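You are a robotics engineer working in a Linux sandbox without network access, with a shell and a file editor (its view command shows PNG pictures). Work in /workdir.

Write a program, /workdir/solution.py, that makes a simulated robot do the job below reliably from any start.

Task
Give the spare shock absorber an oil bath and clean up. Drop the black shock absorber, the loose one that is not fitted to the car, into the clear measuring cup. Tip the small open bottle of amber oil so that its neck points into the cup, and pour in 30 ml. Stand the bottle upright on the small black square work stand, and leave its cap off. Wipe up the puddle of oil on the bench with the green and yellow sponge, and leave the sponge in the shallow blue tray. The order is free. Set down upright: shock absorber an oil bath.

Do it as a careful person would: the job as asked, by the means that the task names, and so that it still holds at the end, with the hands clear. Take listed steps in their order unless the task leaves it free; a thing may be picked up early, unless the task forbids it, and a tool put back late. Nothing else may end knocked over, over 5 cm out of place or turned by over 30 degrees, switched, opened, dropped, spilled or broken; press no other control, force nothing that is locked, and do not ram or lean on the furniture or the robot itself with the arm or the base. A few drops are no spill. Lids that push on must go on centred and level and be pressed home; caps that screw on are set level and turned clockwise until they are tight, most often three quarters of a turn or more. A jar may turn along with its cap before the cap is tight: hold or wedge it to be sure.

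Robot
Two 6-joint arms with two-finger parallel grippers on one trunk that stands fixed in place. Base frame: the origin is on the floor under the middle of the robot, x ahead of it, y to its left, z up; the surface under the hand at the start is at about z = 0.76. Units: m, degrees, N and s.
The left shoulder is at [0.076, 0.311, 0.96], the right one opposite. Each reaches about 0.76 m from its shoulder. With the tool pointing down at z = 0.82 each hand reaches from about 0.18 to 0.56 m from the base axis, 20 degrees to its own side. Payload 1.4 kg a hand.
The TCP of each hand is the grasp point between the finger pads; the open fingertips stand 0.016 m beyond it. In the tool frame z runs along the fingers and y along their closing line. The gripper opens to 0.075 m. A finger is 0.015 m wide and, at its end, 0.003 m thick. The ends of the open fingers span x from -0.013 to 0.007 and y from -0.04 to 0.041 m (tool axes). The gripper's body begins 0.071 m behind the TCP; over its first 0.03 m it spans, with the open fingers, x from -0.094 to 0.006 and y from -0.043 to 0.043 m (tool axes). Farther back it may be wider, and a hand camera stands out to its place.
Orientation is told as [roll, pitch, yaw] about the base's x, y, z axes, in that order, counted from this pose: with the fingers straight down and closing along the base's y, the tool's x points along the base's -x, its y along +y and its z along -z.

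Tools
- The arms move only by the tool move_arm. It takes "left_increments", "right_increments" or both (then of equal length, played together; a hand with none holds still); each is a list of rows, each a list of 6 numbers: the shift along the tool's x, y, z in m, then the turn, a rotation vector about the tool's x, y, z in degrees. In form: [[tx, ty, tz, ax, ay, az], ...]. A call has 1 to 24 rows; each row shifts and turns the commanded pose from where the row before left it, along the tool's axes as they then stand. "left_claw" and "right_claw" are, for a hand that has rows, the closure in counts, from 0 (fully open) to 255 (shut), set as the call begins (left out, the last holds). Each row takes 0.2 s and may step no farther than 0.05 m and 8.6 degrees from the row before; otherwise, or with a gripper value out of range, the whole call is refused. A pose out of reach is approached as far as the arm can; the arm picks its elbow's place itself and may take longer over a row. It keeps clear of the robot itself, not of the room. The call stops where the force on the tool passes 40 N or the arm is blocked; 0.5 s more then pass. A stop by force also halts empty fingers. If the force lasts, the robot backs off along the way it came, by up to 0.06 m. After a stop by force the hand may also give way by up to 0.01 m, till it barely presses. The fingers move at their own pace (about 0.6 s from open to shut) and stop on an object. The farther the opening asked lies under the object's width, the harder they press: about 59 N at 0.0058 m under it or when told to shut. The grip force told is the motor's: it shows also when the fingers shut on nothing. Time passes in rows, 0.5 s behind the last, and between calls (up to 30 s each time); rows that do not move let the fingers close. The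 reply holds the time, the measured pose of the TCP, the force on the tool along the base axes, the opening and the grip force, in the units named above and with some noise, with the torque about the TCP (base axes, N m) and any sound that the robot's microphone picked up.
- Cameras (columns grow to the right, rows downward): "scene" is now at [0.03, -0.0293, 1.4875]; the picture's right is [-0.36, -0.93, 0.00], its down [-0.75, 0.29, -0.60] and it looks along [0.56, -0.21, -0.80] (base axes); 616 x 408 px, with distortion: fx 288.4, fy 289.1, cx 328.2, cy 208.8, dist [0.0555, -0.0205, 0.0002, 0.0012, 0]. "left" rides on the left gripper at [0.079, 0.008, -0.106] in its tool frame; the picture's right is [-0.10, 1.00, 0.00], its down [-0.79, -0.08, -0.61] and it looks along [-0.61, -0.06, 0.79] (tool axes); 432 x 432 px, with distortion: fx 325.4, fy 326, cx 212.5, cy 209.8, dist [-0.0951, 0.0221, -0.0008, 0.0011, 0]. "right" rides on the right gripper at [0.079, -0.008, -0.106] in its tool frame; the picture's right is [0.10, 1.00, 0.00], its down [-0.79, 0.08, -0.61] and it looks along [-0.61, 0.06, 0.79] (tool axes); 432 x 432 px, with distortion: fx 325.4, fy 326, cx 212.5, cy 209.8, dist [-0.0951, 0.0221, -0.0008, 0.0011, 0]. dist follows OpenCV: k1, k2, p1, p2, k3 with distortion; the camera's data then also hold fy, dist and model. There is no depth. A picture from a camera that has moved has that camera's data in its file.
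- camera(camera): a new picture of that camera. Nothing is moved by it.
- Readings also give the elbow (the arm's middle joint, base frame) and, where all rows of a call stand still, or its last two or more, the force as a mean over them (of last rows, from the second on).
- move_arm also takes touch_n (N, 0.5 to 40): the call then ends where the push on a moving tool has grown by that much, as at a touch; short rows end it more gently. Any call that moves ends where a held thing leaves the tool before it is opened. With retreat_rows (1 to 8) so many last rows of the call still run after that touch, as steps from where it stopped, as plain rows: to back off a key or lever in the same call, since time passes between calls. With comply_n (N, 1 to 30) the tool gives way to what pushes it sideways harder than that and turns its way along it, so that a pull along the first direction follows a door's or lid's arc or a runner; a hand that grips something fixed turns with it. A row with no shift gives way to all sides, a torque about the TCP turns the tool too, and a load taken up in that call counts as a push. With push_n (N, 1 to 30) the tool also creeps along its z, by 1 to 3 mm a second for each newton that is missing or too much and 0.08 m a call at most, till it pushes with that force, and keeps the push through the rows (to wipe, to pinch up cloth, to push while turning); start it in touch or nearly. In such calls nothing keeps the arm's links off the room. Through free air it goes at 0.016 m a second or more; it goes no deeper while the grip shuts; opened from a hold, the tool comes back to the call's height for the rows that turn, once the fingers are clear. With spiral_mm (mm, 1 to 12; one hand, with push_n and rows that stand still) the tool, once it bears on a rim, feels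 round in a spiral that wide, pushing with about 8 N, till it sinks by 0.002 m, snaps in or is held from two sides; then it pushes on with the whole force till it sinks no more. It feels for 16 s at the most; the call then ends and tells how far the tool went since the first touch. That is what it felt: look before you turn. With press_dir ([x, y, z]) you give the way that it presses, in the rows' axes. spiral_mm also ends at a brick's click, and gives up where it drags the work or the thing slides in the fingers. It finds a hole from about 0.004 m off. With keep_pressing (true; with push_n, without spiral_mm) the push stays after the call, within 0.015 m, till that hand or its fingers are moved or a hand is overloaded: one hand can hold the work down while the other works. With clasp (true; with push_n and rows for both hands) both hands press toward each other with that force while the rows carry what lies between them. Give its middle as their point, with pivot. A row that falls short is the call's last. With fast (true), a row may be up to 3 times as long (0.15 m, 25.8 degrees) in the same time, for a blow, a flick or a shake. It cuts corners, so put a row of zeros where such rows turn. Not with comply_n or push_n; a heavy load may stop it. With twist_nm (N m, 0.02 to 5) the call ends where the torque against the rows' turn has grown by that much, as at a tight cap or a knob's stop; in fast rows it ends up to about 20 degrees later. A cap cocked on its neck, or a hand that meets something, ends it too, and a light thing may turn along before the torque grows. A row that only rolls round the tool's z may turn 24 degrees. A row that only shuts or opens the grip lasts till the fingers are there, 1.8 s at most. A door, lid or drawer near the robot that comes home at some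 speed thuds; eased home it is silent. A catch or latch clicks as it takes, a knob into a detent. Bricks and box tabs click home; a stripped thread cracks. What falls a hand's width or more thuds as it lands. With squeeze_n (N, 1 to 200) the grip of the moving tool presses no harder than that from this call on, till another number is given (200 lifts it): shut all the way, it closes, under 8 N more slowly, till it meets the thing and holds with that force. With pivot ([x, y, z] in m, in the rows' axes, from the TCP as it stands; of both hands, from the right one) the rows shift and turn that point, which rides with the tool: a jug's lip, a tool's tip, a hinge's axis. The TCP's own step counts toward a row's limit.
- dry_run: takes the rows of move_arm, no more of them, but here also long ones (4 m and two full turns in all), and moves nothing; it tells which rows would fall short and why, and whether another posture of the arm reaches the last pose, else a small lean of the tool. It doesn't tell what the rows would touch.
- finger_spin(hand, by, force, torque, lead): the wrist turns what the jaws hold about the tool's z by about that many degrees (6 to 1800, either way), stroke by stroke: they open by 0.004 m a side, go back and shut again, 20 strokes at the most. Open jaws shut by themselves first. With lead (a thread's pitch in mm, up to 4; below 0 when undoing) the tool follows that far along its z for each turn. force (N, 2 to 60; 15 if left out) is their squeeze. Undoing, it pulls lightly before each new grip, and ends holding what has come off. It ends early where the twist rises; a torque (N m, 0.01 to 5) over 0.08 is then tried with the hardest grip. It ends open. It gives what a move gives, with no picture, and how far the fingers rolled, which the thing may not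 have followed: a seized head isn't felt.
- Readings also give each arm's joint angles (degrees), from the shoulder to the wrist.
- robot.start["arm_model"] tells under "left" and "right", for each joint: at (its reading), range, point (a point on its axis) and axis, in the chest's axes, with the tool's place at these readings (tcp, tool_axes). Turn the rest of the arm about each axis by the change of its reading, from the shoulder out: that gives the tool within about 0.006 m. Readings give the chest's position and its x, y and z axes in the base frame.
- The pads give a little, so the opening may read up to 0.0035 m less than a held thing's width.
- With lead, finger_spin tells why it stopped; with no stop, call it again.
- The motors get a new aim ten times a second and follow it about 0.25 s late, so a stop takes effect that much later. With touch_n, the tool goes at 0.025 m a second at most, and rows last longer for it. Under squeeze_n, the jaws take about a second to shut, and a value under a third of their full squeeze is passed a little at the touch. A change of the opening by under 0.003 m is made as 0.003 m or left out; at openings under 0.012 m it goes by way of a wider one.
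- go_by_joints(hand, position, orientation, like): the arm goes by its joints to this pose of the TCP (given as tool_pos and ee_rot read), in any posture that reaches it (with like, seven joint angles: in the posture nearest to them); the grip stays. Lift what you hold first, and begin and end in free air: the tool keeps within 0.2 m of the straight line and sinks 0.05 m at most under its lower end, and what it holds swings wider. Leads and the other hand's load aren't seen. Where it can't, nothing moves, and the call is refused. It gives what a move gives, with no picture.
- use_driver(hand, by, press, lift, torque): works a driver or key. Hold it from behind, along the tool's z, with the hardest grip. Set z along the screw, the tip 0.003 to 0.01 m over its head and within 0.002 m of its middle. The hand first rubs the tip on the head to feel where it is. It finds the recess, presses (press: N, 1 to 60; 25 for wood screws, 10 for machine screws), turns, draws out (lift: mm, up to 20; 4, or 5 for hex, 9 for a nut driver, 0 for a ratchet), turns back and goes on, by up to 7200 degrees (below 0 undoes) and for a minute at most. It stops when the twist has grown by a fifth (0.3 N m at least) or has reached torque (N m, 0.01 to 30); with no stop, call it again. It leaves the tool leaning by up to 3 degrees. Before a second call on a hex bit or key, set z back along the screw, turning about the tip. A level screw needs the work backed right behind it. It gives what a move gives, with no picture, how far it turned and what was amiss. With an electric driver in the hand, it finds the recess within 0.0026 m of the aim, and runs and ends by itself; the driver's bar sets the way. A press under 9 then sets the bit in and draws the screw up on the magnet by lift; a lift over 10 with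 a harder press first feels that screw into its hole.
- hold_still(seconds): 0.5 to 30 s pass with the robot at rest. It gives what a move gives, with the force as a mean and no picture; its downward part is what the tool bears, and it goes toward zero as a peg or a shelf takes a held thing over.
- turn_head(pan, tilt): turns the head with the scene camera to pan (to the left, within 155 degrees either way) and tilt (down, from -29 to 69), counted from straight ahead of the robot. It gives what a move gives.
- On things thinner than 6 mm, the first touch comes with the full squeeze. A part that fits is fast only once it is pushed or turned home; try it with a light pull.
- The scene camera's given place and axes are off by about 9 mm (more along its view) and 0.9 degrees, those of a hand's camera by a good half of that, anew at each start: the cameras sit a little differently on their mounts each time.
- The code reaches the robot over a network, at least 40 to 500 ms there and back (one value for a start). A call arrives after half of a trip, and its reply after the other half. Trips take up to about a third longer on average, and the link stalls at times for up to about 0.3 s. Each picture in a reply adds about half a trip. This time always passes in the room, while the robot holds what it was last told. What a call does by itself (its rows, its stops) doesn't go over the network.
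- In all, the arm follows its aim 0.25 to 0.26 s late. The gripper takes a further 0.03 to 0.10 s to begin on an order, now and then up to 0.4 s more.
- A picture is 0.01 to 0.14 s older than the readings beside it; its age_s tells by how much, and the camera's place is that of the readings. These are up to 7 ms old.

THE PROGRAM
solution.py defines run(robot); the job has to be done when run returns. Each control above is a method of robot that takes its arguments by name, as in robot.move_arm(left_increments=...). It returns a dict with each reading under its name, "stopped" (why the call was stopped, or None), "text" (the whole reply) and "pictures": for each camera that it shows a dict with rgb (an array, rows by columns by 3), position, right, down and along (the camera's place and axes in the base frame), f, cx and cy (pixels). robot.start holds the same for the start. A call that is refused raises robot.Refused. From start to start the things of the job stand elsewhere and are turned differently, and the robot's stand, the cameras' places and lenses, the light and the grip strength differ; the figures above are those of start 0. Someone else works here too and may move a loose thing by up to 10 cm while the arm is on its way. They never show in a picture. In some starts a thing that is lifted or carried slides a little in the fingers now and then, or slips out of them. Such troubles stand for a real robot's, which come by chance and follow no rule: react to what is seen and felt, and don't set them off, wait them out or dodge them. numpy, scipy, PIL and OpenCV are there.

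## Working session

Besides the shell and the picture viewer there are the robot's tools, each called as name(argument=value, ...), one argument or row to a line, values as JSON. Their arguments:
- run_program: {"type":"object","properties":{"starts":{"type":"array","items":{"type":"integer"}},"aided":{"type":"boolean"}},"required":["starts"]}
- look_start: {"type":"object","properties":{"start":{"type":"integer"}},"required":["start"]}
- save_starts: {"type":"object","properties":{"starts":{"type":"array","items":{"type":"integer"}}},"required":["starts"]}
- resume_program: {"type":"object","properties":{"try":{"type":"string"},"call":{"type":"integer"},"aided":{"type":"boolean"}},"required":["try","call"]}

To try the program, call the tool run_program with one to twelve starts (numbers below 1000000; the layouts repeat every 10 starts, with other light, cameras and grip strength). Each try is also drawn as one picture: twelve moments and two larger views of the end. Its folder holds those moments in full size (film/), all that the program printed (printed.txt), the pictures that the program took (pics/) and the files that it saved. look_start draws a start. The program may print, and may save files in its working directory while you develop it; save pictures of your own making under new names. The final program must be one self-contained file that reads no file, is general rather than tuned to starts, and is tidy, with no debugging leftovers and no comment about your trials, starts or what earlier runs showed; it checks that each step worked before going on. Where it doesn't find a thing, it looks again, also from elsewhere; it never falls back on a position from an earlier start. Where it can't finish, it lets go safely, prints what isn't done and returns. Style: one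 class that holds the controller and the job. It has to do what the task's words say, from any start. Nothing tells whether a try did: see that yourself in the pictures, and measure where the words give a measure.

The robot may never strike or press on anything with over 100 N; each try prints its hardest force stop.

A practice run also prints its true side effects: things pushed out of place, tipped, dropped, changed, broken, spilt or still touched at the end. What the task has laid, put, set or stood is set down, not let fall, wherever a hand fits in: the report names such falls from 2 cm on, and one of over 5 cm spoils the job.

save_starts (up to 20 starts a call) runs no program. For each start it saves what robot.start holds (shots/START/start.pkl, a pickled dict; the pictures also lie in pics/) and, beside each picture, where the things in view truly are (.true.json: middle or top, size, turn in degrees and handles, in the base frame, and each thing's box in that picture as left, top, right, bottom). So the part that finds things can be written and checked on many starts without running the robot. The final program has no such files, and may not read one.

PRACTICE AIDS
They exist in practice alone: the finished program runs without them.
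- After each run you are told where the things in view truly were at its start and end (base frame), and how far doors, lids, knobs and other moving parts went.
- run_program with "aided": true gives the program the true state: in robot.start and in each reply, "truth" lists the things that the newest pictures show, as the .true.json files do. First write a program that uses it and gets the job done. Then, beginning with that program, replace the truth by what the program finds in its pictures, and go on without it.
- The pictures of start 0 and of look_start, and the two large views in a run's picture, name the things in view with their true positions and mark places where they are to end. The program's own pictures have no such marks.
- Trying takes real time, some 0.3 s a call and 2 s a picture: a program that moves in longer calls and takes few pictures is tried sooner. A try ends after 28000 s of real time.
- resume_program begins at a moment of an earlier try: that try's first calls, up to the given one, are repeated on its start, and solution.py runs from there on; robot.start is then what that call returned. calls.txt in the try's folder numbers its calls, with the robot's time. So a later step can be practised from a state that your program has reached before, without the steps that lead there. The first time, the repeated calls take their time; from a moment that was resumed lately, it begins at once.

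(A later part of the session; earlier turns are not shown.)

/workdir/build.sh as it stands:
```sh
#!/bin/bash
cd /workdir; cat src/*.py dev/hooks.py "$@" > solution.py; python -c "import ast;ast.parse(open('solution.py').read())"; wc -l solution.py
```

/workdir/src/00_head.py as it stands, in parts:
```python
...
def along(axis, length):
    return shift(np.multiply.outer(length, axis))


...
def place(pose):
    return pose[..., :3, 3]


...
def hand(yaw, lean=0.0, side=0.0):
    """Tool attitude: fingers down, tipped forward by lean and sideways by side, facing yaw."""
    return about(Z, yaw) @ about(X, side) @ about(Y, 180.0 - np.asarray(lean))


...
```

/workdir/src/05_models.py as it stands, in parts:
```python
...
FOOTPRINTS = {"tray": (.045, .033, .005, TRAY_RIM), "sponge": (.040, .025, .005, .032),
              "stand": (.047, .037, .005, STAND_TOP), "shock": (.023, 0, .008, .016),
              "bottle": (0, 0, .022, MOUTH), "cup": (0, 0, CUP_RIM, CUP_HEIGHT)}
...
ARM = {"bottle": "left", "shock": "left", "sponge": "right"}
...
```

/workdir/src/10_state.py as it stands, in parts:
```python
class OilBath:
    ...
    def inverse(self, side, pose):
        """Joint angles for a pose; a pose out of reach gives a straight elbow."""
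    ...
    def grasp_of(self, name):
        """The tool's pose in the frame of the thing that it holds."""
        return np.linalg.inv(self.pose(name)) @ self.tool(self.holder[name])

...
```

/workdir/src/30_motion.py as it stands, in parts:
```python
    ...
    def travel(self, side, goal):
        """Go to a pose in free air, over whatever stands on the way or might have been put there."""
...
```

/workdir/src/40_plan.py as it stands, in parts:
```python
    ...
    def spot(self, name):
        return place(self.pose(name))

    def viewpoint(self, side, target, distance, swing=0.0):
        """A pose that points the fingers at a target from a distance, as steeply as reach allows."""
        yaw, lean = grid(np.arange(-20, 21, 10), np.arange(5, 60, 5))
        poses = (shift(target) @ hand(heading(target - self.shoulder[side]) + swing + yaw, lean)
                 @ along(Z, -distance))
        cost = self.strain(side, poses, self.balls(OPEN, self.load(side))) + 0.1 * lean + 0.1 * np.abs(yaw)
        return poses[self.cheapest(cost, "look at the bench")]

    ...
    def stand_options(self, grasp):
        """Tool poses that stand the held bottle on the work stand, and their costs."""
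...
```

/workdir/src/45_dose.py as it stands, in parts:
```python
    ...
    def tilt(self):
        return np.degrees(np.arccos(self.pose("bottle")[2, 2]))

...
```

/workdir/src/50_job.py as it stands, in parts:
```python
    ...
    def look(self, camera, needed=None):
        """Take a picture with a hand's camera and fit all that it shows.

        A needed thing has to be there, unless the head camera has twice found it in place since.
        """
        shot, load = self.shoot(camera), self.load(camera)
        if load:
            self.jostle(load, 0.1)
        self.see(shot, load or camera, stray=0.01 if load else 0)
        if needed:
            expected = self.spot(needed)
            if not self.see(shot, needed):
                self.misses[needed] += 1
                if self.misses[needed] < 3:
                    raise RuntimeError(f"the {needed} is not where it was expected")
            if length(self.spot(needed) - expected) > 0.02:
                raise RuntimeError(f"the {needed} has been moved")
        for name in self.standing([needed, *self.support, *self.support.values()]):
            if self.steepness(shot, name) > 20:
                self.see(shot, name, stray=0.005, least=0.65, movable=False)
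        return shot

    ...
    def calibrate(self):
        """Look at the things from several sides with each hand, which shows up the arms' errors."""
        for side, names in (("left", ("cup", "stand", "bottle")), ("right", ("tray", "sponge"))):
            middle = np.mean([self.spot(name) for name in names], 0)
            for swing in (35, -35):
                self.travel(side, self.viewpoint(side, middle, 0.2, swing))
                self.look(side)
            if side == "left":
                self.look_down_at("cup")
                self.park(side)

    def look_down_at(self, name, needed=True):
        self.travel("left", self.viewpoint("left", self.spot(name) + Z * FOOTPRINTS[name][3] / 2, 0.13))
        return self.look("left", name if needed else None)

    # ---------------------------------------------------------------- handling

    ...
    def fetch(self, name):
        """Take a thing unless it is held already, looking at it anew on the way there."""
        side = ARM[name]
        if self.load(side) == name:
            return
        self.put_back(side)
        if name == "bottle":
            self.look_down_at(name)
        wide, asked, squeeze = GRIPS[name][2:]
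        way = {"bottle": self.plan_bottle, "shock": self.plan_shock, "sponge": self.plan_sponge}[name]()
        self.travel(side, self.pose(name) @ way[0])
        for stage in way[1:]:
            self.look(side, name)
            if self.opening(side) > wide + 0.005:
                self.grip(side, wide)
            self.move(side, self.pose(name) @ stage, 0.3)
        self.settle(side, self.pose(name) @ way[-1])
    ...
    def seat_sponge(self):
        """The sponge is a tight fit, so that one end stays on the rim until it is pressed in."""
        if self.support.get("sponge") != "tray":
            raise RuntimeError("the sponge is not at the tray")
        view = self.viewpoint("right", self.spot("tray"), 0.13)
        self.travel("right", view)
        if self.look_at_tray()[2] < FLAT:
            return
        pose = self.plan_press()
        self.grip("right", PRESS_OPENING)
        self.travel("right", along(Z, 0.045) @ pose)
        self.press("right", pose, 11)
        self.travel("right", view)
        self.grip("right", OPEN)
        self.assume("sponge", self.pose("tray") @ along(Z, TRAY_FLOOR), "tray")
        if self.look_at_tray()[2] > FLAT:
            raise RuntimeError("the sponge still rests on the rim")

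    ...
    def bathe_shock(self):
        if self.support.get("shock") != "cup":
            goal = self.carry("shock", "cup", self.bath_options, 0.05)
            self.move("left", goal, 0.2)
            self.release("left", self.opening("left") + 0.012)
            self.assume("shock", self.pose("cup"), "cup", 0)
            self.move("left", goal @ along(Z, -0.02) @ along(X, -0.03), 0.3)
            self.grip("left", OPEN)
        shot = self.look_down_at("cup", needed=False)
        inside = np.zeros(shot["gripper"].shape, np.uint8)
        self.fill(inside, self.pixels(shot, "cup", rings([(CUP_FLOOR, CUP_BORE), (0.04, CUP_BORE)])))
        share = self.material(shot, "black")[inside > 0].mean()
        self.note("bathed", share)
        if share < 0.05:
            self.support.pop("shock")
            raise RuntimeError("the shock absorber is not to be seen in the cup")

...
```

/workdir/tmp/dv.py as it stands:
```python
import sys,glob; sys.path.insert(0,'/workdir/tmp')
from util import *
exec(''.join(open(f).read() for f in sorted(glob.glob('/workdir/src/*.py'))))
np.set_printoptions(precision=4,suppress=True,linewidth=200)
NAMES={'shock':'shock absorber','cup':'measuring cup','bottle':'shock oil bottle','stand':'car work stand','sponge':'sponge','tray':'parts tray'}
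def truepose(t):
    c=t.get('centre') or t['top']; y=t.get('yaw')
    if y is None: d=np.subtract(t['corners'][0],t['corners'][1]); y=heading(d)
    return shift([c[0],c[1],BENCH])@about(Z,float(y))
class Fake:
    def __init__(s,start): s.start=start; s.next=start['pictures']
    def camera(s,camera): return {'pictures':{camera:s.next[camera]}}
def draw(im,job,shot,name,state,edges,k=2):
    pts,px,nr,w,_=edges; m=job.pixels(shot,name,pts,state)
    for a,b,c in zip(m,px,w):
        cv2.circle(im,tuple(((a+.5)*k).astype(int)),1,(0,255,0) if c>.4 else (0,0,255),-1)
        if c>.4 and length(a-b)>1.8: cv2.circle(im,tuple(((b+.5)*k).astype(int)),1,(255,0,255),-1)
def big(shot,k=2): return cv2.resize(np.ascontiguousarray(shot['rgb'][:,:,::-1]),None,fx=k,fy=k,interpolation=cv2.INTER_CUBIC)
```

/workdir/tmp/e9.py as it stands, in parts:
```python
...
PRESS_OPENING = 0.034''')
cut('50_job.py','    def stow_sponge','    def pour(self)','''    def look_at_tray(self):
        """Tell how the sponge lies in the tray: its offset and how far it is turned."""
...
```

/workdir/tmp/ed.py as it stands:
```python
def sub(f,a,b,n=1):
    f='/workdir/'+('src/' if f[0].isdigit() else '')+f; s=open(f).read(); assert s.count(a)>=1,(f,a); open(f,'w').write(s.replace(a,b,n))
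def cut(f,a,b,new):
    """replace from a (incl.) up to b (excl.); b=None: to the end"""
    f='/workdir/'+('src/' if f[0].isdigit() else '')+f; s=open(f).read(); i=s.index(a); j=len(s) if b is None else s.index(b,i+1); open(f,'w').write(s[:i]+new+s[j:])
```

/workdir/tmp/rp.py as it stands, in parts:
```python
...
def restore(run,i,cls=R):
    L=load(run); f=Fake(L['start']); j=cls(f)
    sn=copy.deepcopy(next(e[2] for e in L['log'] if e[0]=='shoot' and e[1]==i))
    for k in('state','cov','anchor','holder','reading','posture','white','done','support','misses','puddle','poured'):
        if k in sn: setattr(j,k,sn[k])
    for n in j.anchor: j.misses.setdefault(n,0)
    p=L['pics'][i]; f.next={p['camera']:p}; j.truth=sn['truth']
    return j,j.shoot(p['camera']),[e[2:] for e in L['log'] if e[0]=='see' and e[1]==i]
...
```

```bash
cd /workdir/tmp; cat > e1.py <<'EOF'
from ed import *
cut('50_job.py','    def look_down_at','    # ---------------------------------------------------------------- handling','''    def hover_over(self, name):
        side = ARM.get(name, "left")
        self.travel(side, self.viewpoint(side, self.spot(name) + Z * FOOTPRINTS[name][3] / 2, 0.13))

''')
sub('50_job.py','                self.look_down_at("cup")\n','                self.hover_over("cup")\n                self.look(side)\n')
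sub('50_job.py','shot = self.look_down_at("cup", needed=False)','self.hover_over("cup")\n        shot = self.look("left")')
sub('50_job.py','            self.look_down_at(name)\n','            self.hover_over(name)\n            self.look(side, name)\n')
sub('50_job.py','''        view = self.viewpoint("right", self.spot("tray"), 0.13)
        self.travel("right", view)
''','''        self.hover_over("sponge")
''')
sub('50_job.py','        self.travel("right", view)\n','        self.hover_over("sponge")\n')
sub('50_job.py','name) > 20:','name) > 25:')
EOF
python e1.py; cd ..; ./build.sh; cat tmp/t2.py
```

```text
1415 solution.py
exec(open('tmp/dv.py').read())
import time
def layout(n):
    T={}
    for m in range(n,60,10):
      for c in ['scene','left','right']:
        for t in json.load(open(f'/workdir/shots/{m}/pics/000_{c}.true.json'))['things']: T.setdefault(t['name'],t)
    return {k:truepose(T[v]) for k,v in NAMES.items()}
import pickle,functools
@functools.cache
def puddle(n):
    L=pickle.load(open(f'/workdir/runs/016_start3{n}/log.pkl','rb')); sn=[e[2] for e in L['log'] if e[0]=='shoot' and e[2]['puddle'] is not None][0]
    j=OilBath(Fake(L['start'])); j.anchor,j.state=sn['anchor'],sn['state']
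    return sn['puddle']+(place(layout(n)['sponge'])-j.spot('sponge'))*(1,1,0)
def desc(T):
    z=T[:3,2]; y=T[:3,1]; yaw=heading(y)-90; L=about(Z,-yaw)@T
    return f"y{(yaw+180)%360-180:.0f} l{np.degrees(np.arctan2(L[0,2],np.hypot(L[1,2],L[2,2]))):.0f} s{np.degrees(np.arcsin(y[2])):.0f}"
def sethold(job,name,T,side):
    q=job.inverse(side,T); r=Rotation.from_matrix((T@about(Y,180.))[:3,:3]).as_euler('xyz',degrees=True)
    job.reading=dict(job.reading,**{side+'_tool_pos':place(T),side+'_ee_rot':r,side+'_opening':{'bottle':.043,'shock':.015,'sponge':.04}[name]})
    P=job.pose(name); yaw=heading(T[:3,1])-90
    if name=='bottle': P=shift(place(P))@about(Z,yaw)
    elif P[:3,1]@T[:3,1]<0: P=P@about(Z,180.)
    job.assume(name,P,side)
def setpose(job,side,T,op):
    r=Rotation.from_matrix((T@about(Y,180.))[:3,:3]).as_euler('xyz',degrees=True)
    job.reading=dict(job.reading,**{side+'_tool_pos':place(T),side+'_ee_rot':r,side+'_opening':op})
def van(job,side,name,goal):
    job.shoot(side); V=job.vantage(side,name,goal); sh=job.shots[side]
    px=job.lens(sh,apply(np.linalg.inv(V@job.mount[side])@job.pose(name),CLOUDS[name]))
    return f"van{np.round((place(V)-place(goal))*100).astype(int)}b{length(rotvec(np.linalg.inv(goal)@V)):.0f} hid{job.sample(sh['hidden'].astype(np.float32),px,1).mean():.2f}"
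if __name__=='__main__':
  for n in range(10):
    job=OilBath(Fake(shot(n))); t=time.time(); job.shoot('scene'); job.shots['scene']['colour'][:]=1
    for k,v in layout(n).items(): job.assume(k,v)
    job.note=lambda k,*a: print('   ',k,*[np.round(x,3) for x in a])
    job.puddle=puddle(n)
    T=job.pose('sponge')@job.plan_sponge()[-1]; sethold(job,'sponge',T,'right'); P,c=job.tray_options(job.grasp_of('sponge')); i=c.argmin()
    o=[n,'sponge',desc(T),'tray',desc(P[i][0]),desc(P[i][3]),round(c[i],1),van(job,'right','tray',P[i][0])]
    W=job.plan_stroke(job.puddle); o+=['wipe',desc(W[0]),round(length(place(W[0])-place(W[-1])),3)]
    job.assume("sponge",job.pose("tray")@along(Z,.006),"tray"); o+=["press",desc(job.plan_presses()[0])]; setpose(job,"right",shift([.25,-.5,1.03])@hand(0,10),.075)
    T=job.pose('bottle')@job.plan_bottle()[-1]; sethold(job,'bottle',T,'left'); job.plan_pour(); P,c=job.stand_options(job.grasp_of('bottle'))
    o+=['\n  bottle',desc(T),'stand',round(c.min(),1),van(job,'left','stand',P[c.argmin()])]; job.assume('bottle',job.pose('stand')@along(Z,.05),'stand')
    T=job.pose('shock')@job.plan_shock()[-1]; sethold(job,'shock',T,'left'); g=job.grasp_of('shock'); P,c=job.bath_options(g); i=c.argmin(); S=P[i]@np.linalg.inv(g)
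    o+=['| shock',desc(T),'in',desc(P[i]),'tilt',round(np.degrees(np.arccos(S[2,0]))),'tip',round((apply(S,np.array([[-.0305,0,.008]]))[0,2]-BENCH)*1000),round(c[i],1),van(job,'left','cup',P[i]),f'{time.time()-t:.1f}s']
    print(*o)
```

run_program(
  starts=[60,61,62,63,64,65,66,67,68,69],
  aided=true,
)

```text
start 60: the program ran to its end; ended at 282 s after 164 calls; force stops 0; side effects: none; picture: runs/019_start60/film.png
truly, at the start (base frame, m): shock absorber middle [0.368, 0.114, 0.768], turned 28.0 degrees; measuring cup middle [0.504, 0.145, 0.79], turned 62.0 degrees; shock oil bottle middle [0.584, -0.058, 0.814], turned -125.0 degrees; car work stand top [0.62, 0.1, 0.81], turned 180.0 degrees; sponge middle [0.422, -0.133, 0.776]; parts tray middle [0.564, -0.188, 0.77], turned 76.0 degrees; car work stand middle [0.62, 0.1, 0.785], turned -90.0 degrees
truly, at the end (base frame, m): shock absorber middle [0.503, 0.134, 0.792], turned -90.0 degrees; measuring cup middle [0.504, 0.144, 0.79], turned 62.0 degrees; shock oil bottle middle [0.622, 0.1, 0.864], turned -69.0 degrees; car work stand top [0.62, 0.1, 0.81], turned 180.0 degrees; sponge middle [0.565, -0.193, 0.78]; parts tray middle [0.563, -0.193, 0.77], turned 76.0 degrees
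truly, parts that move: front left car wheel turns from 0 (shut) to 360 (open) degrees: -0 at the start, -0 to -0 on the way, -0 at the end; front suspension arm turns from 0 (shut) to 6 (open) degrees: -0 at the start, -0 to -0 on the way, -0 at the end; front suspension arm turns from 0 (shut) to 6 (open) degrees: -0 at the start, -0 to -0 on the way, -0 at the end; right steering hub turns from -18 (shut) to 18 (open) degrees: -0 at the start, -0 to -0 on the way, -0 at the end; front right car wheel turns from 0 (shut) to 360 (open) degrees: -0 at the start, -0 to -0 on the way, -0 at the end; left steering hub turns from -18 (shut) to 18 (open) degrees: -0 at the start, -0 to -0 on the way, -0 at the end; kitchen scale tare button slides from 0 (shut) to 2 (open) mm: -0 at the start, -0 to -0 on the way, -0 at the end; charger mode dial turns from 0 (shut) to 120 (open) degrees: 0 at the start, 0 to 0 on the way, 0 at the end
bathe_shock: the shock is not where it was expected

start 61: the program ran to its end; ended at 238 s after 146 calls; force stops 0; side effects: none; picture: runs/019_start61/film.png
truly, at the start (base frame, m): shock absorber middle [0.545, 0.268, 0.768], turned -149.0 degrees; measuring cup middle [0.442, 0.188, 0.79], turned 85.0 degrees; shock oil bottle middle [0.62, 0.008, 0.814], turned 174.0 degrees; car work stand top [0.67, 0.15, 0.81], turned -180.0 degrees; sponge middle [0.434, -0.069, 0.776]; parts tray middle [0.593, -0.101, 0.77], turned -51.0 degrees; motor wire middle [0.701, -0.362, 0.762], turned -80.0 degrees; solder reel middle [0.715, -0.456, 0.772], turned -90.0 degrees; motor wire middle [0.736, -0.362, 0.762], turned -90.0 degrees; battery pack middle [0.705, -0.12, 0.771], turned -94.0 degrees; electric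 motor middle [0.805, -0.33, 0.787], turned -90.0 degrees; electric motor middle [0.805, -0.27, 0.787], turned -90.0 degrees; battery pack middle [0.775, -0.11, 0.771], turned -87.0 degrees
truly, at the end (base frame, m): shock absorber middle [0.439, 0.18, 0.788], turned 73.0 degrees; measuring cup middle [0.442, 0.181, 0.79], turned 81.0 degrees; shock oil bottle middle [0.672, 0.147, 0.864], turned -177.0 degrees; car work stand top [0.67, 0.15, 0.81], turned 180.0 degrees; sponge middle [0.59, -0.098, 0.78]; parts tray middle [0.588, -0.099, 0.77], turned -51.0 degrees
truly, parts that move: front left car wheel turns from 0 (shut) to 360 (open) degrees: -0 at the start, -0 to -0 on the way, -0 at the end; front suspension arm turns from 0 (shut) to 6 (open) degrees: -0 at the start, -0 to -0 on the way, -0 at the end; front suspension arm turns from 0 (shut) to 6 (open) degrees: -0 at the start, -0 to -0 on the way, -0 at the end; front right car wheel turns from 0 (shut) to 360 (open) degrees: -0 at the start, -0 to -0 on the way, -0 at the end; right steering hub turns from -18 (shut) to 18 (open) degrees: -0 at the start, -0 to -0 on the way, -0 at the end; left steering hub turns from -18 (shut) to 18 (open) degrees: -0 at the start, -0 to -0 on the way, -0 at the end; charger mode dial turns from 0 (shut) to 120 (open) degrees: 0 at the start, 0 to 0 on the way, 0 at the end; motor shaft turns from 0 (shut) to 360 (open) degrees: 0 at the start, 0 to 0 on the way, 0 at the end

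start 62: the program ran to its end; ended at 231 s after 131 calls; force stops 0; side effects: none; picture: runs/019_start62/film.png
truly, at the start (base frame, m): shock absorber middle [0.506, 0.197, 0.768], turned -7.0 degrees; measuring cup middle [0.558, 0.275, 0.79], turned 0.0 degrees; shock oil bottle middle [0.575, -0.028, 0.814], turned 178.0 degrees; car work stand top [0.67, 0.1, 0.81], turned 180.0 degrees; sponge middle [0.421, -0.134, 0.776]; parts tray middle [0.549, -0.167, 0.77], turned -51.0 degrees; battery pack middle [0.705, -0.17, 0.771], turned -94.0 degrees; battery pack middle [0.775, -0.16, 0.771], turned -87.0 degrees; electric motor middle [0.805, -0.32, 0.787], turned -90.0 degrees; electric motor middle [0.805, -0.38, 0.787], turned -90.0 degrees; oil bottle cap middle [0.71, -0.02, 0.768], turned -90.0 degrees
truly, at the end (base frame, m): shock absorber middle [0.56, 0.265, 0.793], turned -57.0 degrees; measuring cup middle [0.558, 0.275, 0.79], turned 0.0 degrees; shock oil bottle middle [0.668, 0.097, 0.864], turned -165.0 degrees; car work stand top [0.67, 0.1, 0.81], turned -180.0 degrees; sponge middle [0.549, -0.159, 0.78]; parts tray middle [0.547, -0.161, 0.77], turned -52.0 degrees
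truly, parts that move: front left car wheel turns from 0 (shut) to 360 (open) degrees: -0 at the start, -0 to -0 on the way, -0 at the end; front suspension arm turns from 0 (shut) to 6 (open) degrees: -0 at the start, -0 to -0 on the way, -0 at the end; front suspension arm turns from 0 (shut) to 6 (open) degrees: -0 at the start, -0 to -0 on the way, -0 at the end; front right car wheel turns from 0 (shut) to 360 (open) degrees: -0 at the start, -0 to -0 on the way, -0 at the end; right steering hub turns from -18 (shut) to 18 (open) degrees: -0 at the start, -0 to -0 on the way, -0 at the end; left steering hub turns from -18 (shut) to 18 (open) degrees: -0 at the start, -0 to -0 on the way, -0 at the end; motor shaft turns from 0 (shut) to 360 (open) degrees: 0 at the start, 0 to 0 on the way, 0 at the end; charger mode dial turns from 0 (shut) to 120 (open) degrees: 0 at the start, 0 to 0 on the way, 0 at the end

start 63: the program ran to its end; ended at 240 s after 146 calls; force stops 0; side effects: none; picture: runs/019_start63/film.png
truly, at the start (base frame, m): shock absorber middle [0.381, 0.145, 0.768], turned 108.0 degrees; measuring cup middle [0.497, 0.216, 0.79], turned -168.0 degrees; shock oil bottle middle [0.521, 0.111, 0.814], turned -24.0 degrees; car work stand top [0.62, 0.1, 0.81], turned 180.0 degrees; sponge middle [0.428, -0.181, 0.776]; parts tray middle [0.555, -0.15, 0.77], turned -167.0 degrees; battery pack middle [0.655, -0.17, 0.771], turned -94.0 degrees; solder reel middle [0.665, -0.506, 0.772], turned -90.0 degrees; electric motor middle [0.755, -0.32, 0.787], turned -90.0 degrees; battery pack middle [0.725, -0.16, 0.771], turned -87.0 degrees; electric motor middle [0.755, -0.38, 0.787], turned -90.0 degrees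; oil bottle cap middle [0.66, -0.02, 0.768], turned -90.0 degrees; charger mode dial middle [0.831, -0.235, 0.81], turned to 0.0 degrees (shut 0.0, open 120.0); soldering iron middle [0.75, -0.538, 0.794], turned -90.0 degrees
truly, at the end (base frame, m): shock absorber middle [0.499, 0.215, 0.788], turned -51.0 degrees; measuring cup middle [0.497, 0.216, 0.79], turned -168.0 degrees; shock oil bottle middle [0.62, 0.104, 0.864], turned -63.0 degrees; car work stand top [0.62, 0.1, 0.81], turned 180.0 degrees; sponge middle [0.553, -0.15, 0.78]; parts tray middle [0.553, -0.15, 0.77], turned -168.0 degrees
truly, parts that move: charger mode dial turns from 0 (shut) to 120 (open) degrees: 0 at the start, 0 to 0 on the way, 0 at the end; front left car wheel turns from 0 (shut) to 360 (open) degrees: -0 at the start, -0 to -0 on the way, -0 at the end; front suspension arm turns from 0 (shut) to 6 (open) degrees: -0 at the start, -0 to -0 on the way, -0 at the end; front suspension arm turns from 0 (shut) to 6 (open) degrees: -0 at the start, -0 to -0 on the way, -0 at the end; front right car wheel turns from 0 (shut) to 360 (open) degrees: -0 at the start, -0 to -0 on the way, -0 at the end; left steering hub turns from -18 (shut) to 18 (open) degrees: -0 at the start, -0 to -0 on the way, -0 at the end; right steering hub turns from -18 (shut) to 18 (open) degrees: -0 at the start, -0 to -0 on the way, -0 at the end; charger start key slides from 0 (shut) to 2 (open) mm: -0 at the start, -0 to -0 on the way, -0 at the end

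start 64: the program ran to its end; ended at 277 s after 165 calls; force stops 0; side effects: none; picture: runs/019_start64/film.png
truly, at the start (base frame, m): shock absorber middle [0.467, 0.166, 0.768], turned 20.0 degrees; measuring cup middle [0.585, 0.138, 0.79], turned -154.0 degrees; shock oil bottle middle [0.64, -0.057, 0.814], turned -15.0 degrees; car work stand top [0.72, 0.05, 0.81], turned 180.0 degrees; sponge middle [0.466, -0.14, 0.776]; parts tray middle [0.621, -0.187, 0.77], turned 110.0 degrees
truly, at the end (base frame, m): shock absorber middle [0.592, 0.132, 0.788], turned -14.0 degrees; measuring cup middle [0.59, 0.133, 0.79], turned -154.0 degrees; shock oil bottle middle [0.651, -0.061, 0.814], turned -15.0 degrees; car work stand top [0.72, 0.05, 0.81], turned 180.0 degrees; sponge middle [0.622, -0.197, 0.78]; parts tray middle [0.62, -0.198, 0.77], turned 110.0 degrees
truly, parts that move: front left car wheel turns from 0 (shut) to 360 (open) degrees: -0 at the start, -0 to -0 on the way, -0 at the end; front suspension arm turns from 0 (shut) to 6 (open) degrees: -0 at the start, -0 to -0 on the way, -0 at the end; front suspension arm turns from 0 (shut) to 6 (open) degrees: -0 at the start, -0 to -0 on the way, -0 at the end; right steering hub turns from -18 (shut) to 18 (open) degrees: -0 at the start, -0 to -0 on the way, -0 at the end; front right car wheel turns from 0 (shut) to 360 (open) degrees: -0 at the start, -0 to -0 on the way, -0 at the end; left steering hub turns from -18 (shut) to 18 (open) degrees: -0 at the start, -0 to -0 on the way, -0 at the end; charger mode dial turns from 0 (shut) to 120 (open) degrees: 0 at the start, 0 to 0 on the way, 0 at the end; front suspension arm turns from 0 (shut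) to 6 (open) degrees: -0 at the start, -0 to -0 on the way, -0 at the end
stand_bottle: there is no free way to reach the stand
stand_bottle: there is no free way to reach the stand
stand_bottle: there is no free way to reach the stand
stand_bottle: there is no free way to reach the stand
stand_bottle: there is no free way to reach the stand
stand_bottle: there is no free way to reach the stand
bathe_shock: the shock slipped from the fingers
Not done: the bottle is not on the work stand.

start 65: the program ran to its end; ended at 259 s after 153 calls; force stops 0; side effects: none; picture: runs/019_start65/film.png
truly, at the start (base frame, m): shock absorber middle [0.473, 0.273, 0.768], turned -126.0 degrees; measuring cup middle [0.614, 0.314, 0.79], turned 127.0 degrees; shock oil bottle middle [0.655, 0.027, 0.814], turned -92.0 degrees; car work stand top [0.72, 0.15, 0.81], turned 180.0 degrees; sponge middle [0.547, -0.027, 0.776]; parts tray middle [0.632, -0.148, 0.77], turned 164.0 degrees; solder reel middle [0.765, -0.456, 0.772], turned -90.0 degrees; battery pack middle [0.755, -0.12, 0.771], turned -94.0 degrees
truly, at the end (base frame, m): shock absorber middle [0.617, 0.311, 0.788], turned -44.0 degrees; measuring cup middle [0.615, 0.313, 0.79], turned 127.0 degrees; shock oil bottle middle [0.719, 0.151, 0.864], turned -87.0 degrees; car work stand top [0.72, 0.15, 0.81], turned -180.0 degrees; sponge middle [0.634, -0.14, 0.781]; parts tray middle [0.633, -0.142, 0.77], turned 163.0 degrees
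truly, parts that move: front left car wheel turns from 0 (shut) to 360 (open) degrees: -0 at the start, -0 to -0 on the way, -0 at the end; front suspension arm turns from 0 (shut) to 6 (open) degrees: -0 at the start, -0 to -0 on the way, -0 at the end; front suspension arm turns from 0 (shut) to 6 (open) degrees: -0 at the start, -0 to -0 on the way, -0 at the end; front right car wheel turns from 0 (shut) to 360 (open) degrees: -0 at the start, -0 to -0 on the way, -0 at the end; right steering hub turns from -18 (shut) to 18 (open) degrees: -0 at the start, -0 to -0 on the way, -0 at the end; left steering hub turns from -18 (shut) to 18 (open) degrees: -0 at the start, -0 to -0 on the way, -0 at the end; charger mode dial turns from 0 (shut) to 120 (open) degrees: 0 at the start, 0 to 0 on the way, 0 at the end; front suspension arm turns from 0 (shut) to 6 (open) degrees: -0 at the start, -0 to -0 on the way, -0 at the end
bathe_shock: the shock slipped from the fingers

start 66: the program ran to its end; ended at 316 s after 157 calls; force stops 0; side effects: none; picture: runs/019_start66/film.png
truly, at the start (base frame, m): shock absorber middle [0.466, 0.08, 0.768], turned -9.0 degrees; measuring cup middle [0.569, 0.163, 0.79], turned 62.0 degrees; shock oil bottle middle [0.652, -0.041, 0.814], turned 143.0 degrees; car work stand top [0.72, 0.05, 0.81], turned 180.0 degrees; sponge middle [0.482, -0.202, 0.776]; parts tray middle [0.653, -0.199, 0.77], turned 38.0 degrees
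truly, at the end (base frame, m): shock absorber middle [0.571, 0.16, 0.788], turned -56.0 degrees; measuring cup middle [0.569, 0.162, 0.79], turned 62.0 degrees; shock oil bottle middle [0.715, 0.052, 0.864], turned 171.0 degrees; car work stand top [0.72, 0.05, 0.81], turned 180.0 degrees; sponge middle [0.669, -0.199, 0.78]; parts tray middle [0.668, -0.198, 0.77], turned 42.0 degrees
truly, parts that move: front left car wheel turns from 0 (shut) to 360 (open) degrees: -0 at the start, -0 to -0 on the way, -0 at the end; front suspension arm turns from 0 (shut) to 6 (open) degrees: -0 at the start, -0 to -0 on the way, -0 at the end; front suspension arm turns from 0 (shut) to 6 (open) degrees: -0 at the start, -0 to -0 on the way, -0 at the end; front right car wheel turns from 0 (shut) to 360 (open) degrees: -0 at the start, -0 to -0 on the way, -0 at the end; right steering hub turns from -18 (shut) to 18 (open) degrees: -0 at the start, -0 to -0 on the way, -0 at the end; kitchen scale tare button slides from 0 (shut) to 2 (open) mm: -0 at the start, -0 to -0 on the way, -0 at the end; left steering hub turns from -18 (shut) to 18 (open) degrees: -0 at the start, -0 to -0 on the way, -0 at the end; charger mode dial turns from 0 (shut) to 120 (open) degrees: 0 at the start, 0 to 0 on the way, 0 at the end
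seat_sponge: the sponge still rests on the rim

start 67: the program ran to its end; ended at 291 s after 143 calls; force stops 0; side effects: none; picture: runs/019_start67/film.png
truly, at the start (base frame, m): shock absorber middle [0.379, 0.201, 0.768], turned 53.0 degrees; measuring cup middle [0.49, 0.159, 0.79], turned -122.0 degrees; shock oil bottle middle [0.508, -0.114, 0.814], turned -109.0 degrees; car work stand top [0.62, 0.1, 0.81], turned 180.0 degrees; sponge middle [0.389, -0.087, 0.776]; parts tray middle [0.458, -0.22, 0.77], turned -108.0 degrees; car work stand middle [0.62, 0.1, 0.785], turned -90.0 degrees
truly, at the end (base frame, m): shock absorber middle [0.491, 0.15, 0.793], turned 114.0 degrees; measuring cup middle [0.49, 0.159, 0.79], turned -122.0 degrees; shock oil bottle middle [0.617, 0.096, 0.864], turned -55.0 degrees; car work stand top [0.62, 0.1, 0.81], turned 180.0 degrees; sponge middle [0.461, -0.222, 0.78]; parts tray middle [0.459, -0.222, 0.77], turned -108.0 degrees
truly, parts that move: front left car wheel turns from 0 (shut) to 360 (open) degrees: -0 at the start, -0 to -0 on the way, -0 at the end; front suspension arm turns from 0 (shut) to 6 (open) degrees: -0 at the start, -0 to -0 on the way, -0 at the end; front suspension arm turns from 0 (shut) to 6 (open) degrees: -0 at the start, -0 to -0 on the way, -0 at the end; front right car wheel turns from 0 (shut) to 360 (open) degrees: -0 at the start, -0 to -0 on the way, -0 at the end; left steering hub turns from -18 (shut) to 18 (open) degrees: -0 at the start, -0 to -0 on the way, -0 at the end; kitchen scale tare button slides from 0 (shut) to 2 (open) mm: -0 at the start, -0 to -0 on the way, -0 at the end; charger mode dial turns from 0 (shut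) to 120 (open) degrees: 0 at the start, 0 to 0 on the way, 0 at the end; motor shaft turns from 0 (shut) to 360 (open) degrees: 0 at the start, 0 to 0 on the way, 0 at the end

start 68: the program ran to its end; ended at 252 s after 147 calls; force stops 0; side effects: none; picture: runs/019_start68/film.png
truly, at the start (base frame, m): shock absorber middle [0.387, 0.299, 0.768], turned -100.0 degrees; measuring cup middle [0.494, 0.248, 0.79], turned -74.0 degrees; shock oil bottle middle [0.565, 0.025, 0.814], turned -147.0 degrees; car work stand top [0.62, 0.15, 0.81], turned 180.0 degrees; sponge middle [0.436, -0.04, 0.776]; parts tray middle [0.52, -0.2, 0.77], turned -157.0 degrees; motor wire middle [0.651, -0.362, 0.762], turned -80.0 degrees; battery pack middle [0.655, -0.12, 0.771], turned -94.0 degrees; electric motor middle [0.755, -0.33, 0.787], turned -90.0 degrees; electric motor middle [0.755, -0.27, 0.787], turned -90.0 degrees; battery pack middle [0.725, -0.11, 0.771], turned -87.0 degrees; car work stand middle [0.62, 0.15, 0.785], turned -90.0 degrees; soldering iron middle [0.75, -0.488, 0.794], turned -90.0 degrees; white-rimmed spare wheel middle [0.66, -0.63, 0.774], turned -90.0 degrees; oil bottle cap middle [0.66, 0.03, 0.768], turned -90.0 degrees
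truly, at the end (base frame, m): shock absorber middle [0.495, 0.245, 0.788], turned -63.0 degrees; measuring cup middle [0.494, 0.248, 0.79], turned -75.0 degrees; shock oil bottle middle [0.621, 0.15, 0.864], turned -122.0 degrees; car work stand top [0.62, 0.15, 0.81], turned 180.0 degrees; sponge middle [0.521, -0.199, 0.787]; parts tray middle [0.521, -0.198, 0.77], turned -158.0 degrees
truly, parts that move: front left car wheel turns from 0 (shut) to 360 (open) degrees: -0 at the start, -0 to -0 on the way, -0 at the end; front suspension arm turns from 0 (shut) to 6 (open) degrees: -0 at the start, -0 to -0 on the way, -0 at the end; front suspension arm turns from 0 (shut) to 6 (open) degrees: -0 at the start, -0 to -0 on the way, -0 at the end; right steering hub turns from -18 (shut) to 18 (open) degrees: -0 at the start, -0 to -0 on the way, -0 at the end; front right car wheel turns from 0 (shut) to 360 (open) degrees: -0 at the start, -0 to -0 on the way, -0 at the end; left steering hub turns from -18 (shut) to 18 (open) degrees: -0 at the start, -0 to -0 on the way, -0 at the end; kitchen scale tare button slides from 0 (shut) to 2 (open) mm: -0 at the start, -0 to -0 on the way, -0 at the end; charger mode dial turns from 0 (shut) to 120 (open) degrees: 0 at the start, 0 to 0 on the way, 0 at the end

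start 69: the program ran to its end; ended at 287 s after 148 calls; force stops 0; side effects: none; picture: runs/019_start69/film.png
truly, at the start (base frame, m): shock absorber middle [0.436, 0.103, 0.768], turned -36.0 degrees; measuring cup middle [0.537, 0.173, 0.79], turned 72.0 degrees; shock oil bottle middle [0.635, -0.054, 0.814], turned -162.0 degrees; car work stand top [0.67, 0.05, 0.81], turned 180.0 degrees; sponge middle [0.426, -0.165, 0.776]; parts tray middle [0.592, -0.305, 0.77], turned 67.0 degrees; battery pack middle [0.705, -0.22, 0.771], turned -94.0 degrees; battery pack middle [0.775, -0.21, 0.771], turned -87.0 degrees; oil bottle cap middle [0.71, -0.07, 0.768], turned -90.0 degrees; solder reel middle [0.715, -0.556, 0.772], turned -90.0 degrees; electric motor middle [0.805, -0.37, 0.787], turned -90.0 degrees; electric motor middle [0.805, -0.43, 0.787], turned -90.0 degrees
truly, at the end (base frame, m): shock absorber middle [0.544, 0.171, 0.788], turned 0.0 degrees; measuring cup middle [0.542, 0.172, 0.79], turned 72.0 degrees; shock oil bottle middle [0.668, 0.051, 0.864], turned 176.0 degrees; car work stand top [0.67, 0.05, 0.81], turned -180.0 degrees; sponge middle [0.595, -0.309, 0.78]; parts tray middle [0.594, -0.309, 0.77], turned 67.0 degrees
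truly, parts that move: front left car wheel turns from 0 (shut) to 360 (open) degrees: -0 at the start, -0 to -0 on the way, -0 at the end; front suspension arm turns from 0 (shut) to 6 (open) degrees: -0 at the start, -0 to -0 on the way, -0 at the end; front suspension arm turns from 0 (shut) to 6 (open) degrees: -0 at the start, -0 to -0 on the way, -0 at the end; right steering hub turns from -18 (shut) to 18 (open) degrees: -0 at the start, -0 to -0 on the way, -0 at the end; front right car wheel turns from 0 (shut) to 360 (open) degrees: -0 at the start, -0 to -0 on the way, -0 at the end; left steering hub turns from -18 (shut) to 18 (open) degrees: -0 at the start, -0 to -0 on the way, -0 at the end; charger mode dial turns from 0 (shut) to 120 (open) degrees: 0 at the start, 0 to 0 on the way, 0 at the end; soldering heat dial turns from 0 (shut) to 270 (open) degrees: 0 at the start, 0 to 0 on the way, 0 at the end
bathe_shock: the shock is not where it was expected
```

```bash
cd /workdir/runs; grep -E "lying|TROUBLE|rebased|STOPPED" 019_start6*/out.txt | cut -c10-150; for i in 0 1 2 3 4 5 6 7 8 9; do echo 6$i $(grep pulse 019_start6$i/out.txt | awk '{printf "%.0f>%.0f:%.1f ",$2,$3,$6}'); done; sed -n '/== pour/,/== bathe/p' 019_start64/out.txt | grep -v -E "^#.*right|cup ok|level" | head -80
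```

```text
60/out.txt:  STOPPED stopped in row 1 (right hand): the held thing left the tool; the commanded pose is now the 0.0391 5.7
60/out.txt:  lying [-0.0033  0.0001  0.0147] [1.1615 5.1695]
60/out.txt:  lying [0.0004 0.0027 0.0124] [0.2644 9.1506]
60/out.txt:  lying [-0.0017 -0.0006  0.0054] [-0.6955 -0.7385]
60/out.txt:  TROUBLE RuntimeError('the shock is not where it was expected')
61/out.txt:  STOPPED stopped in row 1 (right hand): the held thing left the tool; the commanded pose is now the 0.0394 6.8
61/out.txt:  lying [-0.0001 -0.0008  0.0128] [-1.1405  6.3045]
61/out.txt:  lying [-0.0022  0.0013  0.0125] [-0.6458 10.4733]
61/out.txt:  lying [0.0009 0.0005 0.0057] [0.9681 1.0321]
62/out.txt:  lying [ 0.003  -0.0012  0.0142] [0.2534 7.1232]
62/out.txt:  lying [-0.0017  0.001   0.0127] [0.3786 9.929 ]
62/out.txt:  lying [0.0014 0.0008 0.0062] [0.8913 1.5361]
63/out.txt:  STOPPED stopped in row 1 (right hand): the held thing left the tool; the commanded pose is now the 0.0402 6.5
63/out.txt:  lying [ 0.0018 -0.0007  0.0143] [0.9933 8.4996]
63/out.txt:  lying [-0.0018 -0.0018  0.0188] [1.4022 6.5008]
63/out.txt:  lying [-0.0085 -0.0015  0.0127] [ 1.4329 -3.3507]
64/out.txt:  STOPPED stopped in row 1 (right hand): the held thing left the tool; the commanded pose is now the 0.0396 6.6
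64/out.txt:  lying [-0.0008 -0.0005  0.0139] [-1.4347  7.0338]
64/out.txt:  lying [0.0042 0.0026 0.014 ] [-0.7375 10.6429]
64/out.txt:  lying [0.0004 0.0014 0.0066] [-0.2739  0.074 ]
64/out.txt:  TROUBLE RuntimeError('there is no free way to reach the stand')
64/out.txt:  TROUBLE RuntimeError('there is no free way to reach the stand')
64/out.txt:  TROUBLE RuntimeError('there is no free way to reach the stand')
64/out.txt:  TROUBLE RuntimeError('there is no free way to reach the stand')
64/out.txt:  TROUBLE RuntimeError('there is no free way to reach the stand')
64/out.txt:  TROUBLE RuntimeError('there is no free way to reach the stand')
64/out.txt:  STOPPED stopped in row 6 (left hand): the held thing left the tool; the commanded pose is now the  0.0 41.3
64/out.txt:  TROUBLE RuntimeError('the shock slipped from the fingers')
65/out.txt:  lying [-0.001  -0.0013  0.0131] [-1.5262  7.889 ]
65/out.txt:  lying [-0.001   0.0014  0.0142] [-1.7172 10.1281]
65/out.txt:  lying [0.0044 0.0011 0.0078] [1.1787 0.3524]
65/out.txt:  STOPPED stopped in row 6 (left hand): the held thing left the tool; the commanded pose is now the  0.0085 0.0
65/out.txt:  TROUBLE RuntimeError('the shock slipped from the fingers')
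66/out.txt:  STOPPED stopped in row 1 (right hand): the held thing left the tool; the commanded pose is now the 0.0394 6.3
66/out.txt:  lying [-0.0011 -0.0005  0.012 ] [1.332  8.2314]
66/out.txt:  lying [-0.0016  0.0016  0.0135] [0.7143 9.5079]
66/out.txt:  lying [-0.0021  0.0006  0.0134] [-1.0588  9.1942]
66/out.txt:  TROUBLE RuntimeError('the sponge still rests on the rim')
66/out.txt:  lying [-0.0022  0.0005  0.0141] [-1.2126  9.3387]
66/out.txt:  lying [-0.0053  0.0008  0.0068] [-1.4722 -0.9621]
67/out.txt:  STOPPED stopped in row 1 (right hand): the held thing left the tool; the commanded pose is now the 0.0398 6.2
67/out.txt:  lying [-0.0017 -0.0014  0.0136] [-0.5999  7.1803]
67/out.txt:  lying [ 0.0009 -0.0002  0.0129] [-1.0241  8.4599]
67/out.txt:  lying [-0.0025  0.0002  0.0072] [-0.618  -1.8984]
68/out.txt:  STOPPED stopped in row 1 (right hand): the held thing left the tool; the commanded pose is now the 0.0397 7.1
68/out.txt:  lying [-0.0014 -0.0007  0.013 ] [0.1085 8.354 ]
68/out.txt:  lying [-0.0052 -0.0003  0.0179] [-0.6976  3.938 ]
69/out.txt:  lying [-0.0023 -0.0009  0.0131] [-0.056   8.2994]
69/out.txt:  lying [0.0014 0.0013 0.0123] [-0.2052  9.7461]
69/out.txt:  lying [-0.0017  0.001   0.0064] [-0.3654 -0.6106]
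69/out.txt:  TROUBLE RuntimeError('the shock is not where it was expected')
60 70>75:0.0 75>80:0.0 79>84:0.0 84>89:3.9 86>94:11.4 91>98:26.7 93>94:29.6
61 68>73:0.0 72>77:0.0 77>82:0.3 81>86:9.2 83>91:25.5 86>87:27.8 87>87:29.9
62 69>74:0.0 74>79:0.0 79>84:2.9 83>91:13.9 87>93:29.0 88>89:31.6
63 68>73:0.0 72>77:0.0 77>82:0.0 82>87:5.7 85>93:17.8 89>93:29.5
64 67>72:0.0 71>76:0.0 76>81:0.0 81>86:0.3 86>91:9.6 87>95:24.9 90>92:27.7 91>92:30.3
65 69>74:0.0 74>79:0.0 79>84:2.9 83>91:14.5 87>93:27.1 88>89:29.0 88>89:31.4
66 69>74:0.0 74>79:0.0 79>84:0.3 84>89:10.0 85>93:24.5 88>90:27.2 89>90:29.7
67 69>74:0.0 74>79:0.0 79>84:0.0 84>89:2.4 88>96:14.7 92>98:28.5 93>94:30.3
68 69>74:0.0 74>79:0.0 79>84:0.0 84>89:8.2 86>94:24.6 89>91:27.3 90>91:29.1 90>91:30.6
69 69>74:0.0 74>79:0.0 79>84:1.4 83>91:14.7 87>93:27.7 88>89:30.0
== pour 120.3
#18 left t=125.5
     left ok q0.85 s0.12 u0.12 
     bottle ok q0.88 s0.24 u2.65 e(2 3 0)
     stand NO q0.57 s0.23 e(1 5 0)
#19 left t=128.4
     left ok q0.88 s0.14 u0.14 
     bottle ok q0.96 s2.18 u6.56 e(1 5 0)
#20 left t=130.7
     left ok q0.86 s0.12 u0.12 
     bottle ok q0.94 s0.36 u0.41 e(1 5 0)
  grasping bottle e(1 5 0) [0.64, -0.057, 0.814] 0 tool [ 0.641  -0.0509  0.8176] open 0.0749 [-5.3, 2.3, 1.9]
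#21 left t=138.4
     bottle ok q0.89 s0.01 u0.14 e(0 5 3) t2/2
  pour plan -105.0 -30.0 [0.121  0.0648 0.0497 0.0322 0.026  0.0301] 80.0 0.42 16.0 0.1235 0.0454 30.4012
     right ok q0.71 s0.03 u0.03 
#24 left t=151.0
     bottle ok q0.95 s0.17 u5.97 e(-2 6 0) t62/61
     stand ok q0.90 s0.43 u0.62 e(-0 6 0)
  pulse 66.9144 71.9144 0 0.0 0.0
#26 left t=153.4
     bottle ok q1.00 s0.04 u0.22 e(-3 8 3) t56/56
     stand ok q0.87 s0.20 u2.24 e(-0 6 0)
  pulse 71.2825 76.2825 0 0.0 0.0
#28 left t=156.0
     bottle ok q0.94 s0.03 u0.04 e(-2 7 3) t61/61
     stand ok q0.73 s0.08 u0.53 e(-0 6 0)
  pulse 76.0308 81.0308 0 0.0 0.0
#30 left t=158.6
     bottle ok q0.90 s0.02 u0.04 e(-3 7 3) t65/66
     stand ok q0.86 s0.09 u0.90 e(-0 7 0)
  pulse 80.7021 85.7021 0 0.2592 0.2592
#32 left t=161.2
     bottle ok q0.87 s0.01 u0.01 e(-3 7 3) t70/71
     stand ok q0.79 s0.07 u0.33 e(-0 7 0)
  pulse 85.5262 90.5262 0 9.3028 9.562
#34 left t=163.8
     bottle ok q0.81 s0.15 u0.17 e(-3 6 2) t75/76
     stand NO q0.59 s0.43 e(-0 7 0)
  pulse 87.3937 95.3418 0 15.3026 24.8646
#36 left t=166.4
     bottle ok q0.78 s0.04 u0.03 e(-3 5 2) t77/78
     stand ok q0.68 s0.20 u0.12 e(-0 7 0)
  pulse 90.2012 92.1983 0 2.8604 27.7251
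#38 left t=168.7
     bottle ok q0.81 s0.02 u0.02 e(-3 6 2) t80/81
     stand ok q0.73 s0.06 u0.14 e(-0 7 0)
  pulse 91.1563 92.0563 0 2.5413 30.2664
== stand_bottle 179.2
#40 left t=183.3
     bottle ok q0.68 s0.80 u13.86 e(-1 3 2) t4/7
     stand ok q0.89 s0.23 u2.08 e(-0 6 0)
  TROUBLE RuntimeError('there is no free way to reach the stand')
== regroup 183.3
#41 scene t=188.7
     stand ok q0.84 s0.00 u0.02 e(-0 6 0)
     shock ok q0.96 s0.01 u0.11 e(-2 3 0) y-9
== stand_bottle 188.7
  TROUBLE RuntimeError('there is no free way to reach the stand')
== regroup 188.7
#42 scene t=190.1
     stand ok q0.84 s0.00 u0.02 e(-0 6 0)
     shock ok q0.96 s0.01 u0.05 e(-2 3 0) y-9
== stand_bottle 190.1
  TROUBLE RuntimeError('there is no free way to reach the stand')
== regroup 190.1
#43 scene t=191.4
     stand ok q0.83 s0.00 u0.02 e(-0 6 0)
     shock ok q0.96 s0.01 u0.03 e(-2 4 0) y-9
== stand_bottle 191.4
  TROUBLE RuntimeError('there is no free way to reach the stand')
== regroup 191.4
#44 scene t=192.8
     stand ok q0.84 s0.00 u0.02 e(-0 6 0)
     shock ok q0.96 s0.01 u0.02 e(-2 4 0) y-9
== stand_bottle 192.8
  TROUBLE RuntimeError('there is no free way to reach the stand')
== regroup 192.8
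#45 scene t=194.2
     stand ok q0.84 s0.00 u0.01 e(-0 7 0)
```

```bash
cd /workdir/tmp; cat > st.py <<'EOF'
from rp import *
np.set_printoptions(precision=1,suppress=True,linewidth=220)
for i in (21,38,40,41):
    j,sh,sees=restore('019_start64',i); g=j.grasp_of('bottle'); P,c=j.stand_options(g)
    print(i,'lean %.1f'%np.degrees(np.arccos(-g[2,2])),place(g)*1000,'best',c.min().round(1),'elbow',j.inverse('left',P)[:,2].max().round(1),j.spot('stand')*1000,j.truth['shock oil bottle']['tilt'],round(j.tilt(),1))
j,sh,sees=restore('019_start64',41)
for lean in (48,52,56,60,63,66):
    g=along(Z,.055)@hand(0,lean); P,c=j.stand_options(g); q=j.inverse('left',P).reshape(11,3,6); print(lean,c.min().round(1),q[5,:,2],q[:,2,2],q[5,2])
EOF
python st.py; python rp.py 019_start68:14,15+019_start63:15,16 sponge,tray 2 230
```

```text
21 lean 62.9 [ 0.1 -0.  57.3] best 3.5 elbow 43.9 [719.5  56.2 760. ] 2 1.8
38 lean 58.3 [ 2.1 -0.1 59. ] best 8.7 elbow 32.8 [719.6  56.6 760. ] 81 80.0
40 lean 58.2 [ 2.1 -0.1 59. ] best 8.7 elbow 32.5 [719.6  56.6 760. ] 7 1.0
41 lean 53.0 [-0.6  0.  60.5] best 2020.2 elbow 15.9 [719.6  56.3 760. ] 3 0.3
48 2023.3 [0. 0. 0.] [0. 0. 0. 0. 0. 0. 0. 0. 0. 0. 0.] [-20.3  79.2   0.   52.8  -0.    0. ]
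52 2020.3 [0.  0.  9.3] [0.  0.  0.  0.  0.  9.3 0.  0.  0.  0.  0. ] [-20.3  75.6   9.3  43.1   0.    0. ]
56 11.6 [10.  21.3 28.4] [ 0.   0.   0.  16.9 26.  28.4 26.  16.9  0.   0.   0. ] [-20.3  67.4  28.4  28.2   0.    0. ]
60 6.4 [27.8 33.6 38.6] [ 0.   0.  15.9 30.6 36.7 38.6 36.7 30.6 15.9  0.   0. ] [-20.3  63.7  38.6  17.7   0.   -0. ]
63 3.2 [35.3 40.  44.3] [ 0.   0.  26.3 37.3 42.7 44.3 42.7 37.3 26.3  0.   0. ] [-20.3  61.9  44.3  10.7  -0.    0. ]
66 0.7 [41.  45.2 49.1] [ 0.  10.  33.1 42.7 47.6 49.1 47.6 42.7 33.1 10.   0. ] [-20.3  60.8  49.1   4.1  -0.   -0. ]
019_start68 15 sponge True [0.98 0.43]
019_start68 15 tray True [0.74 0.09]
019_start63 15 sponge True [0.98 0.29]
019_start63 15 tray True [0.76 0.08]
019_start63 16 sponge True [0.98 1.01]
019_start63 16 tray True [0.83 0.03]
```

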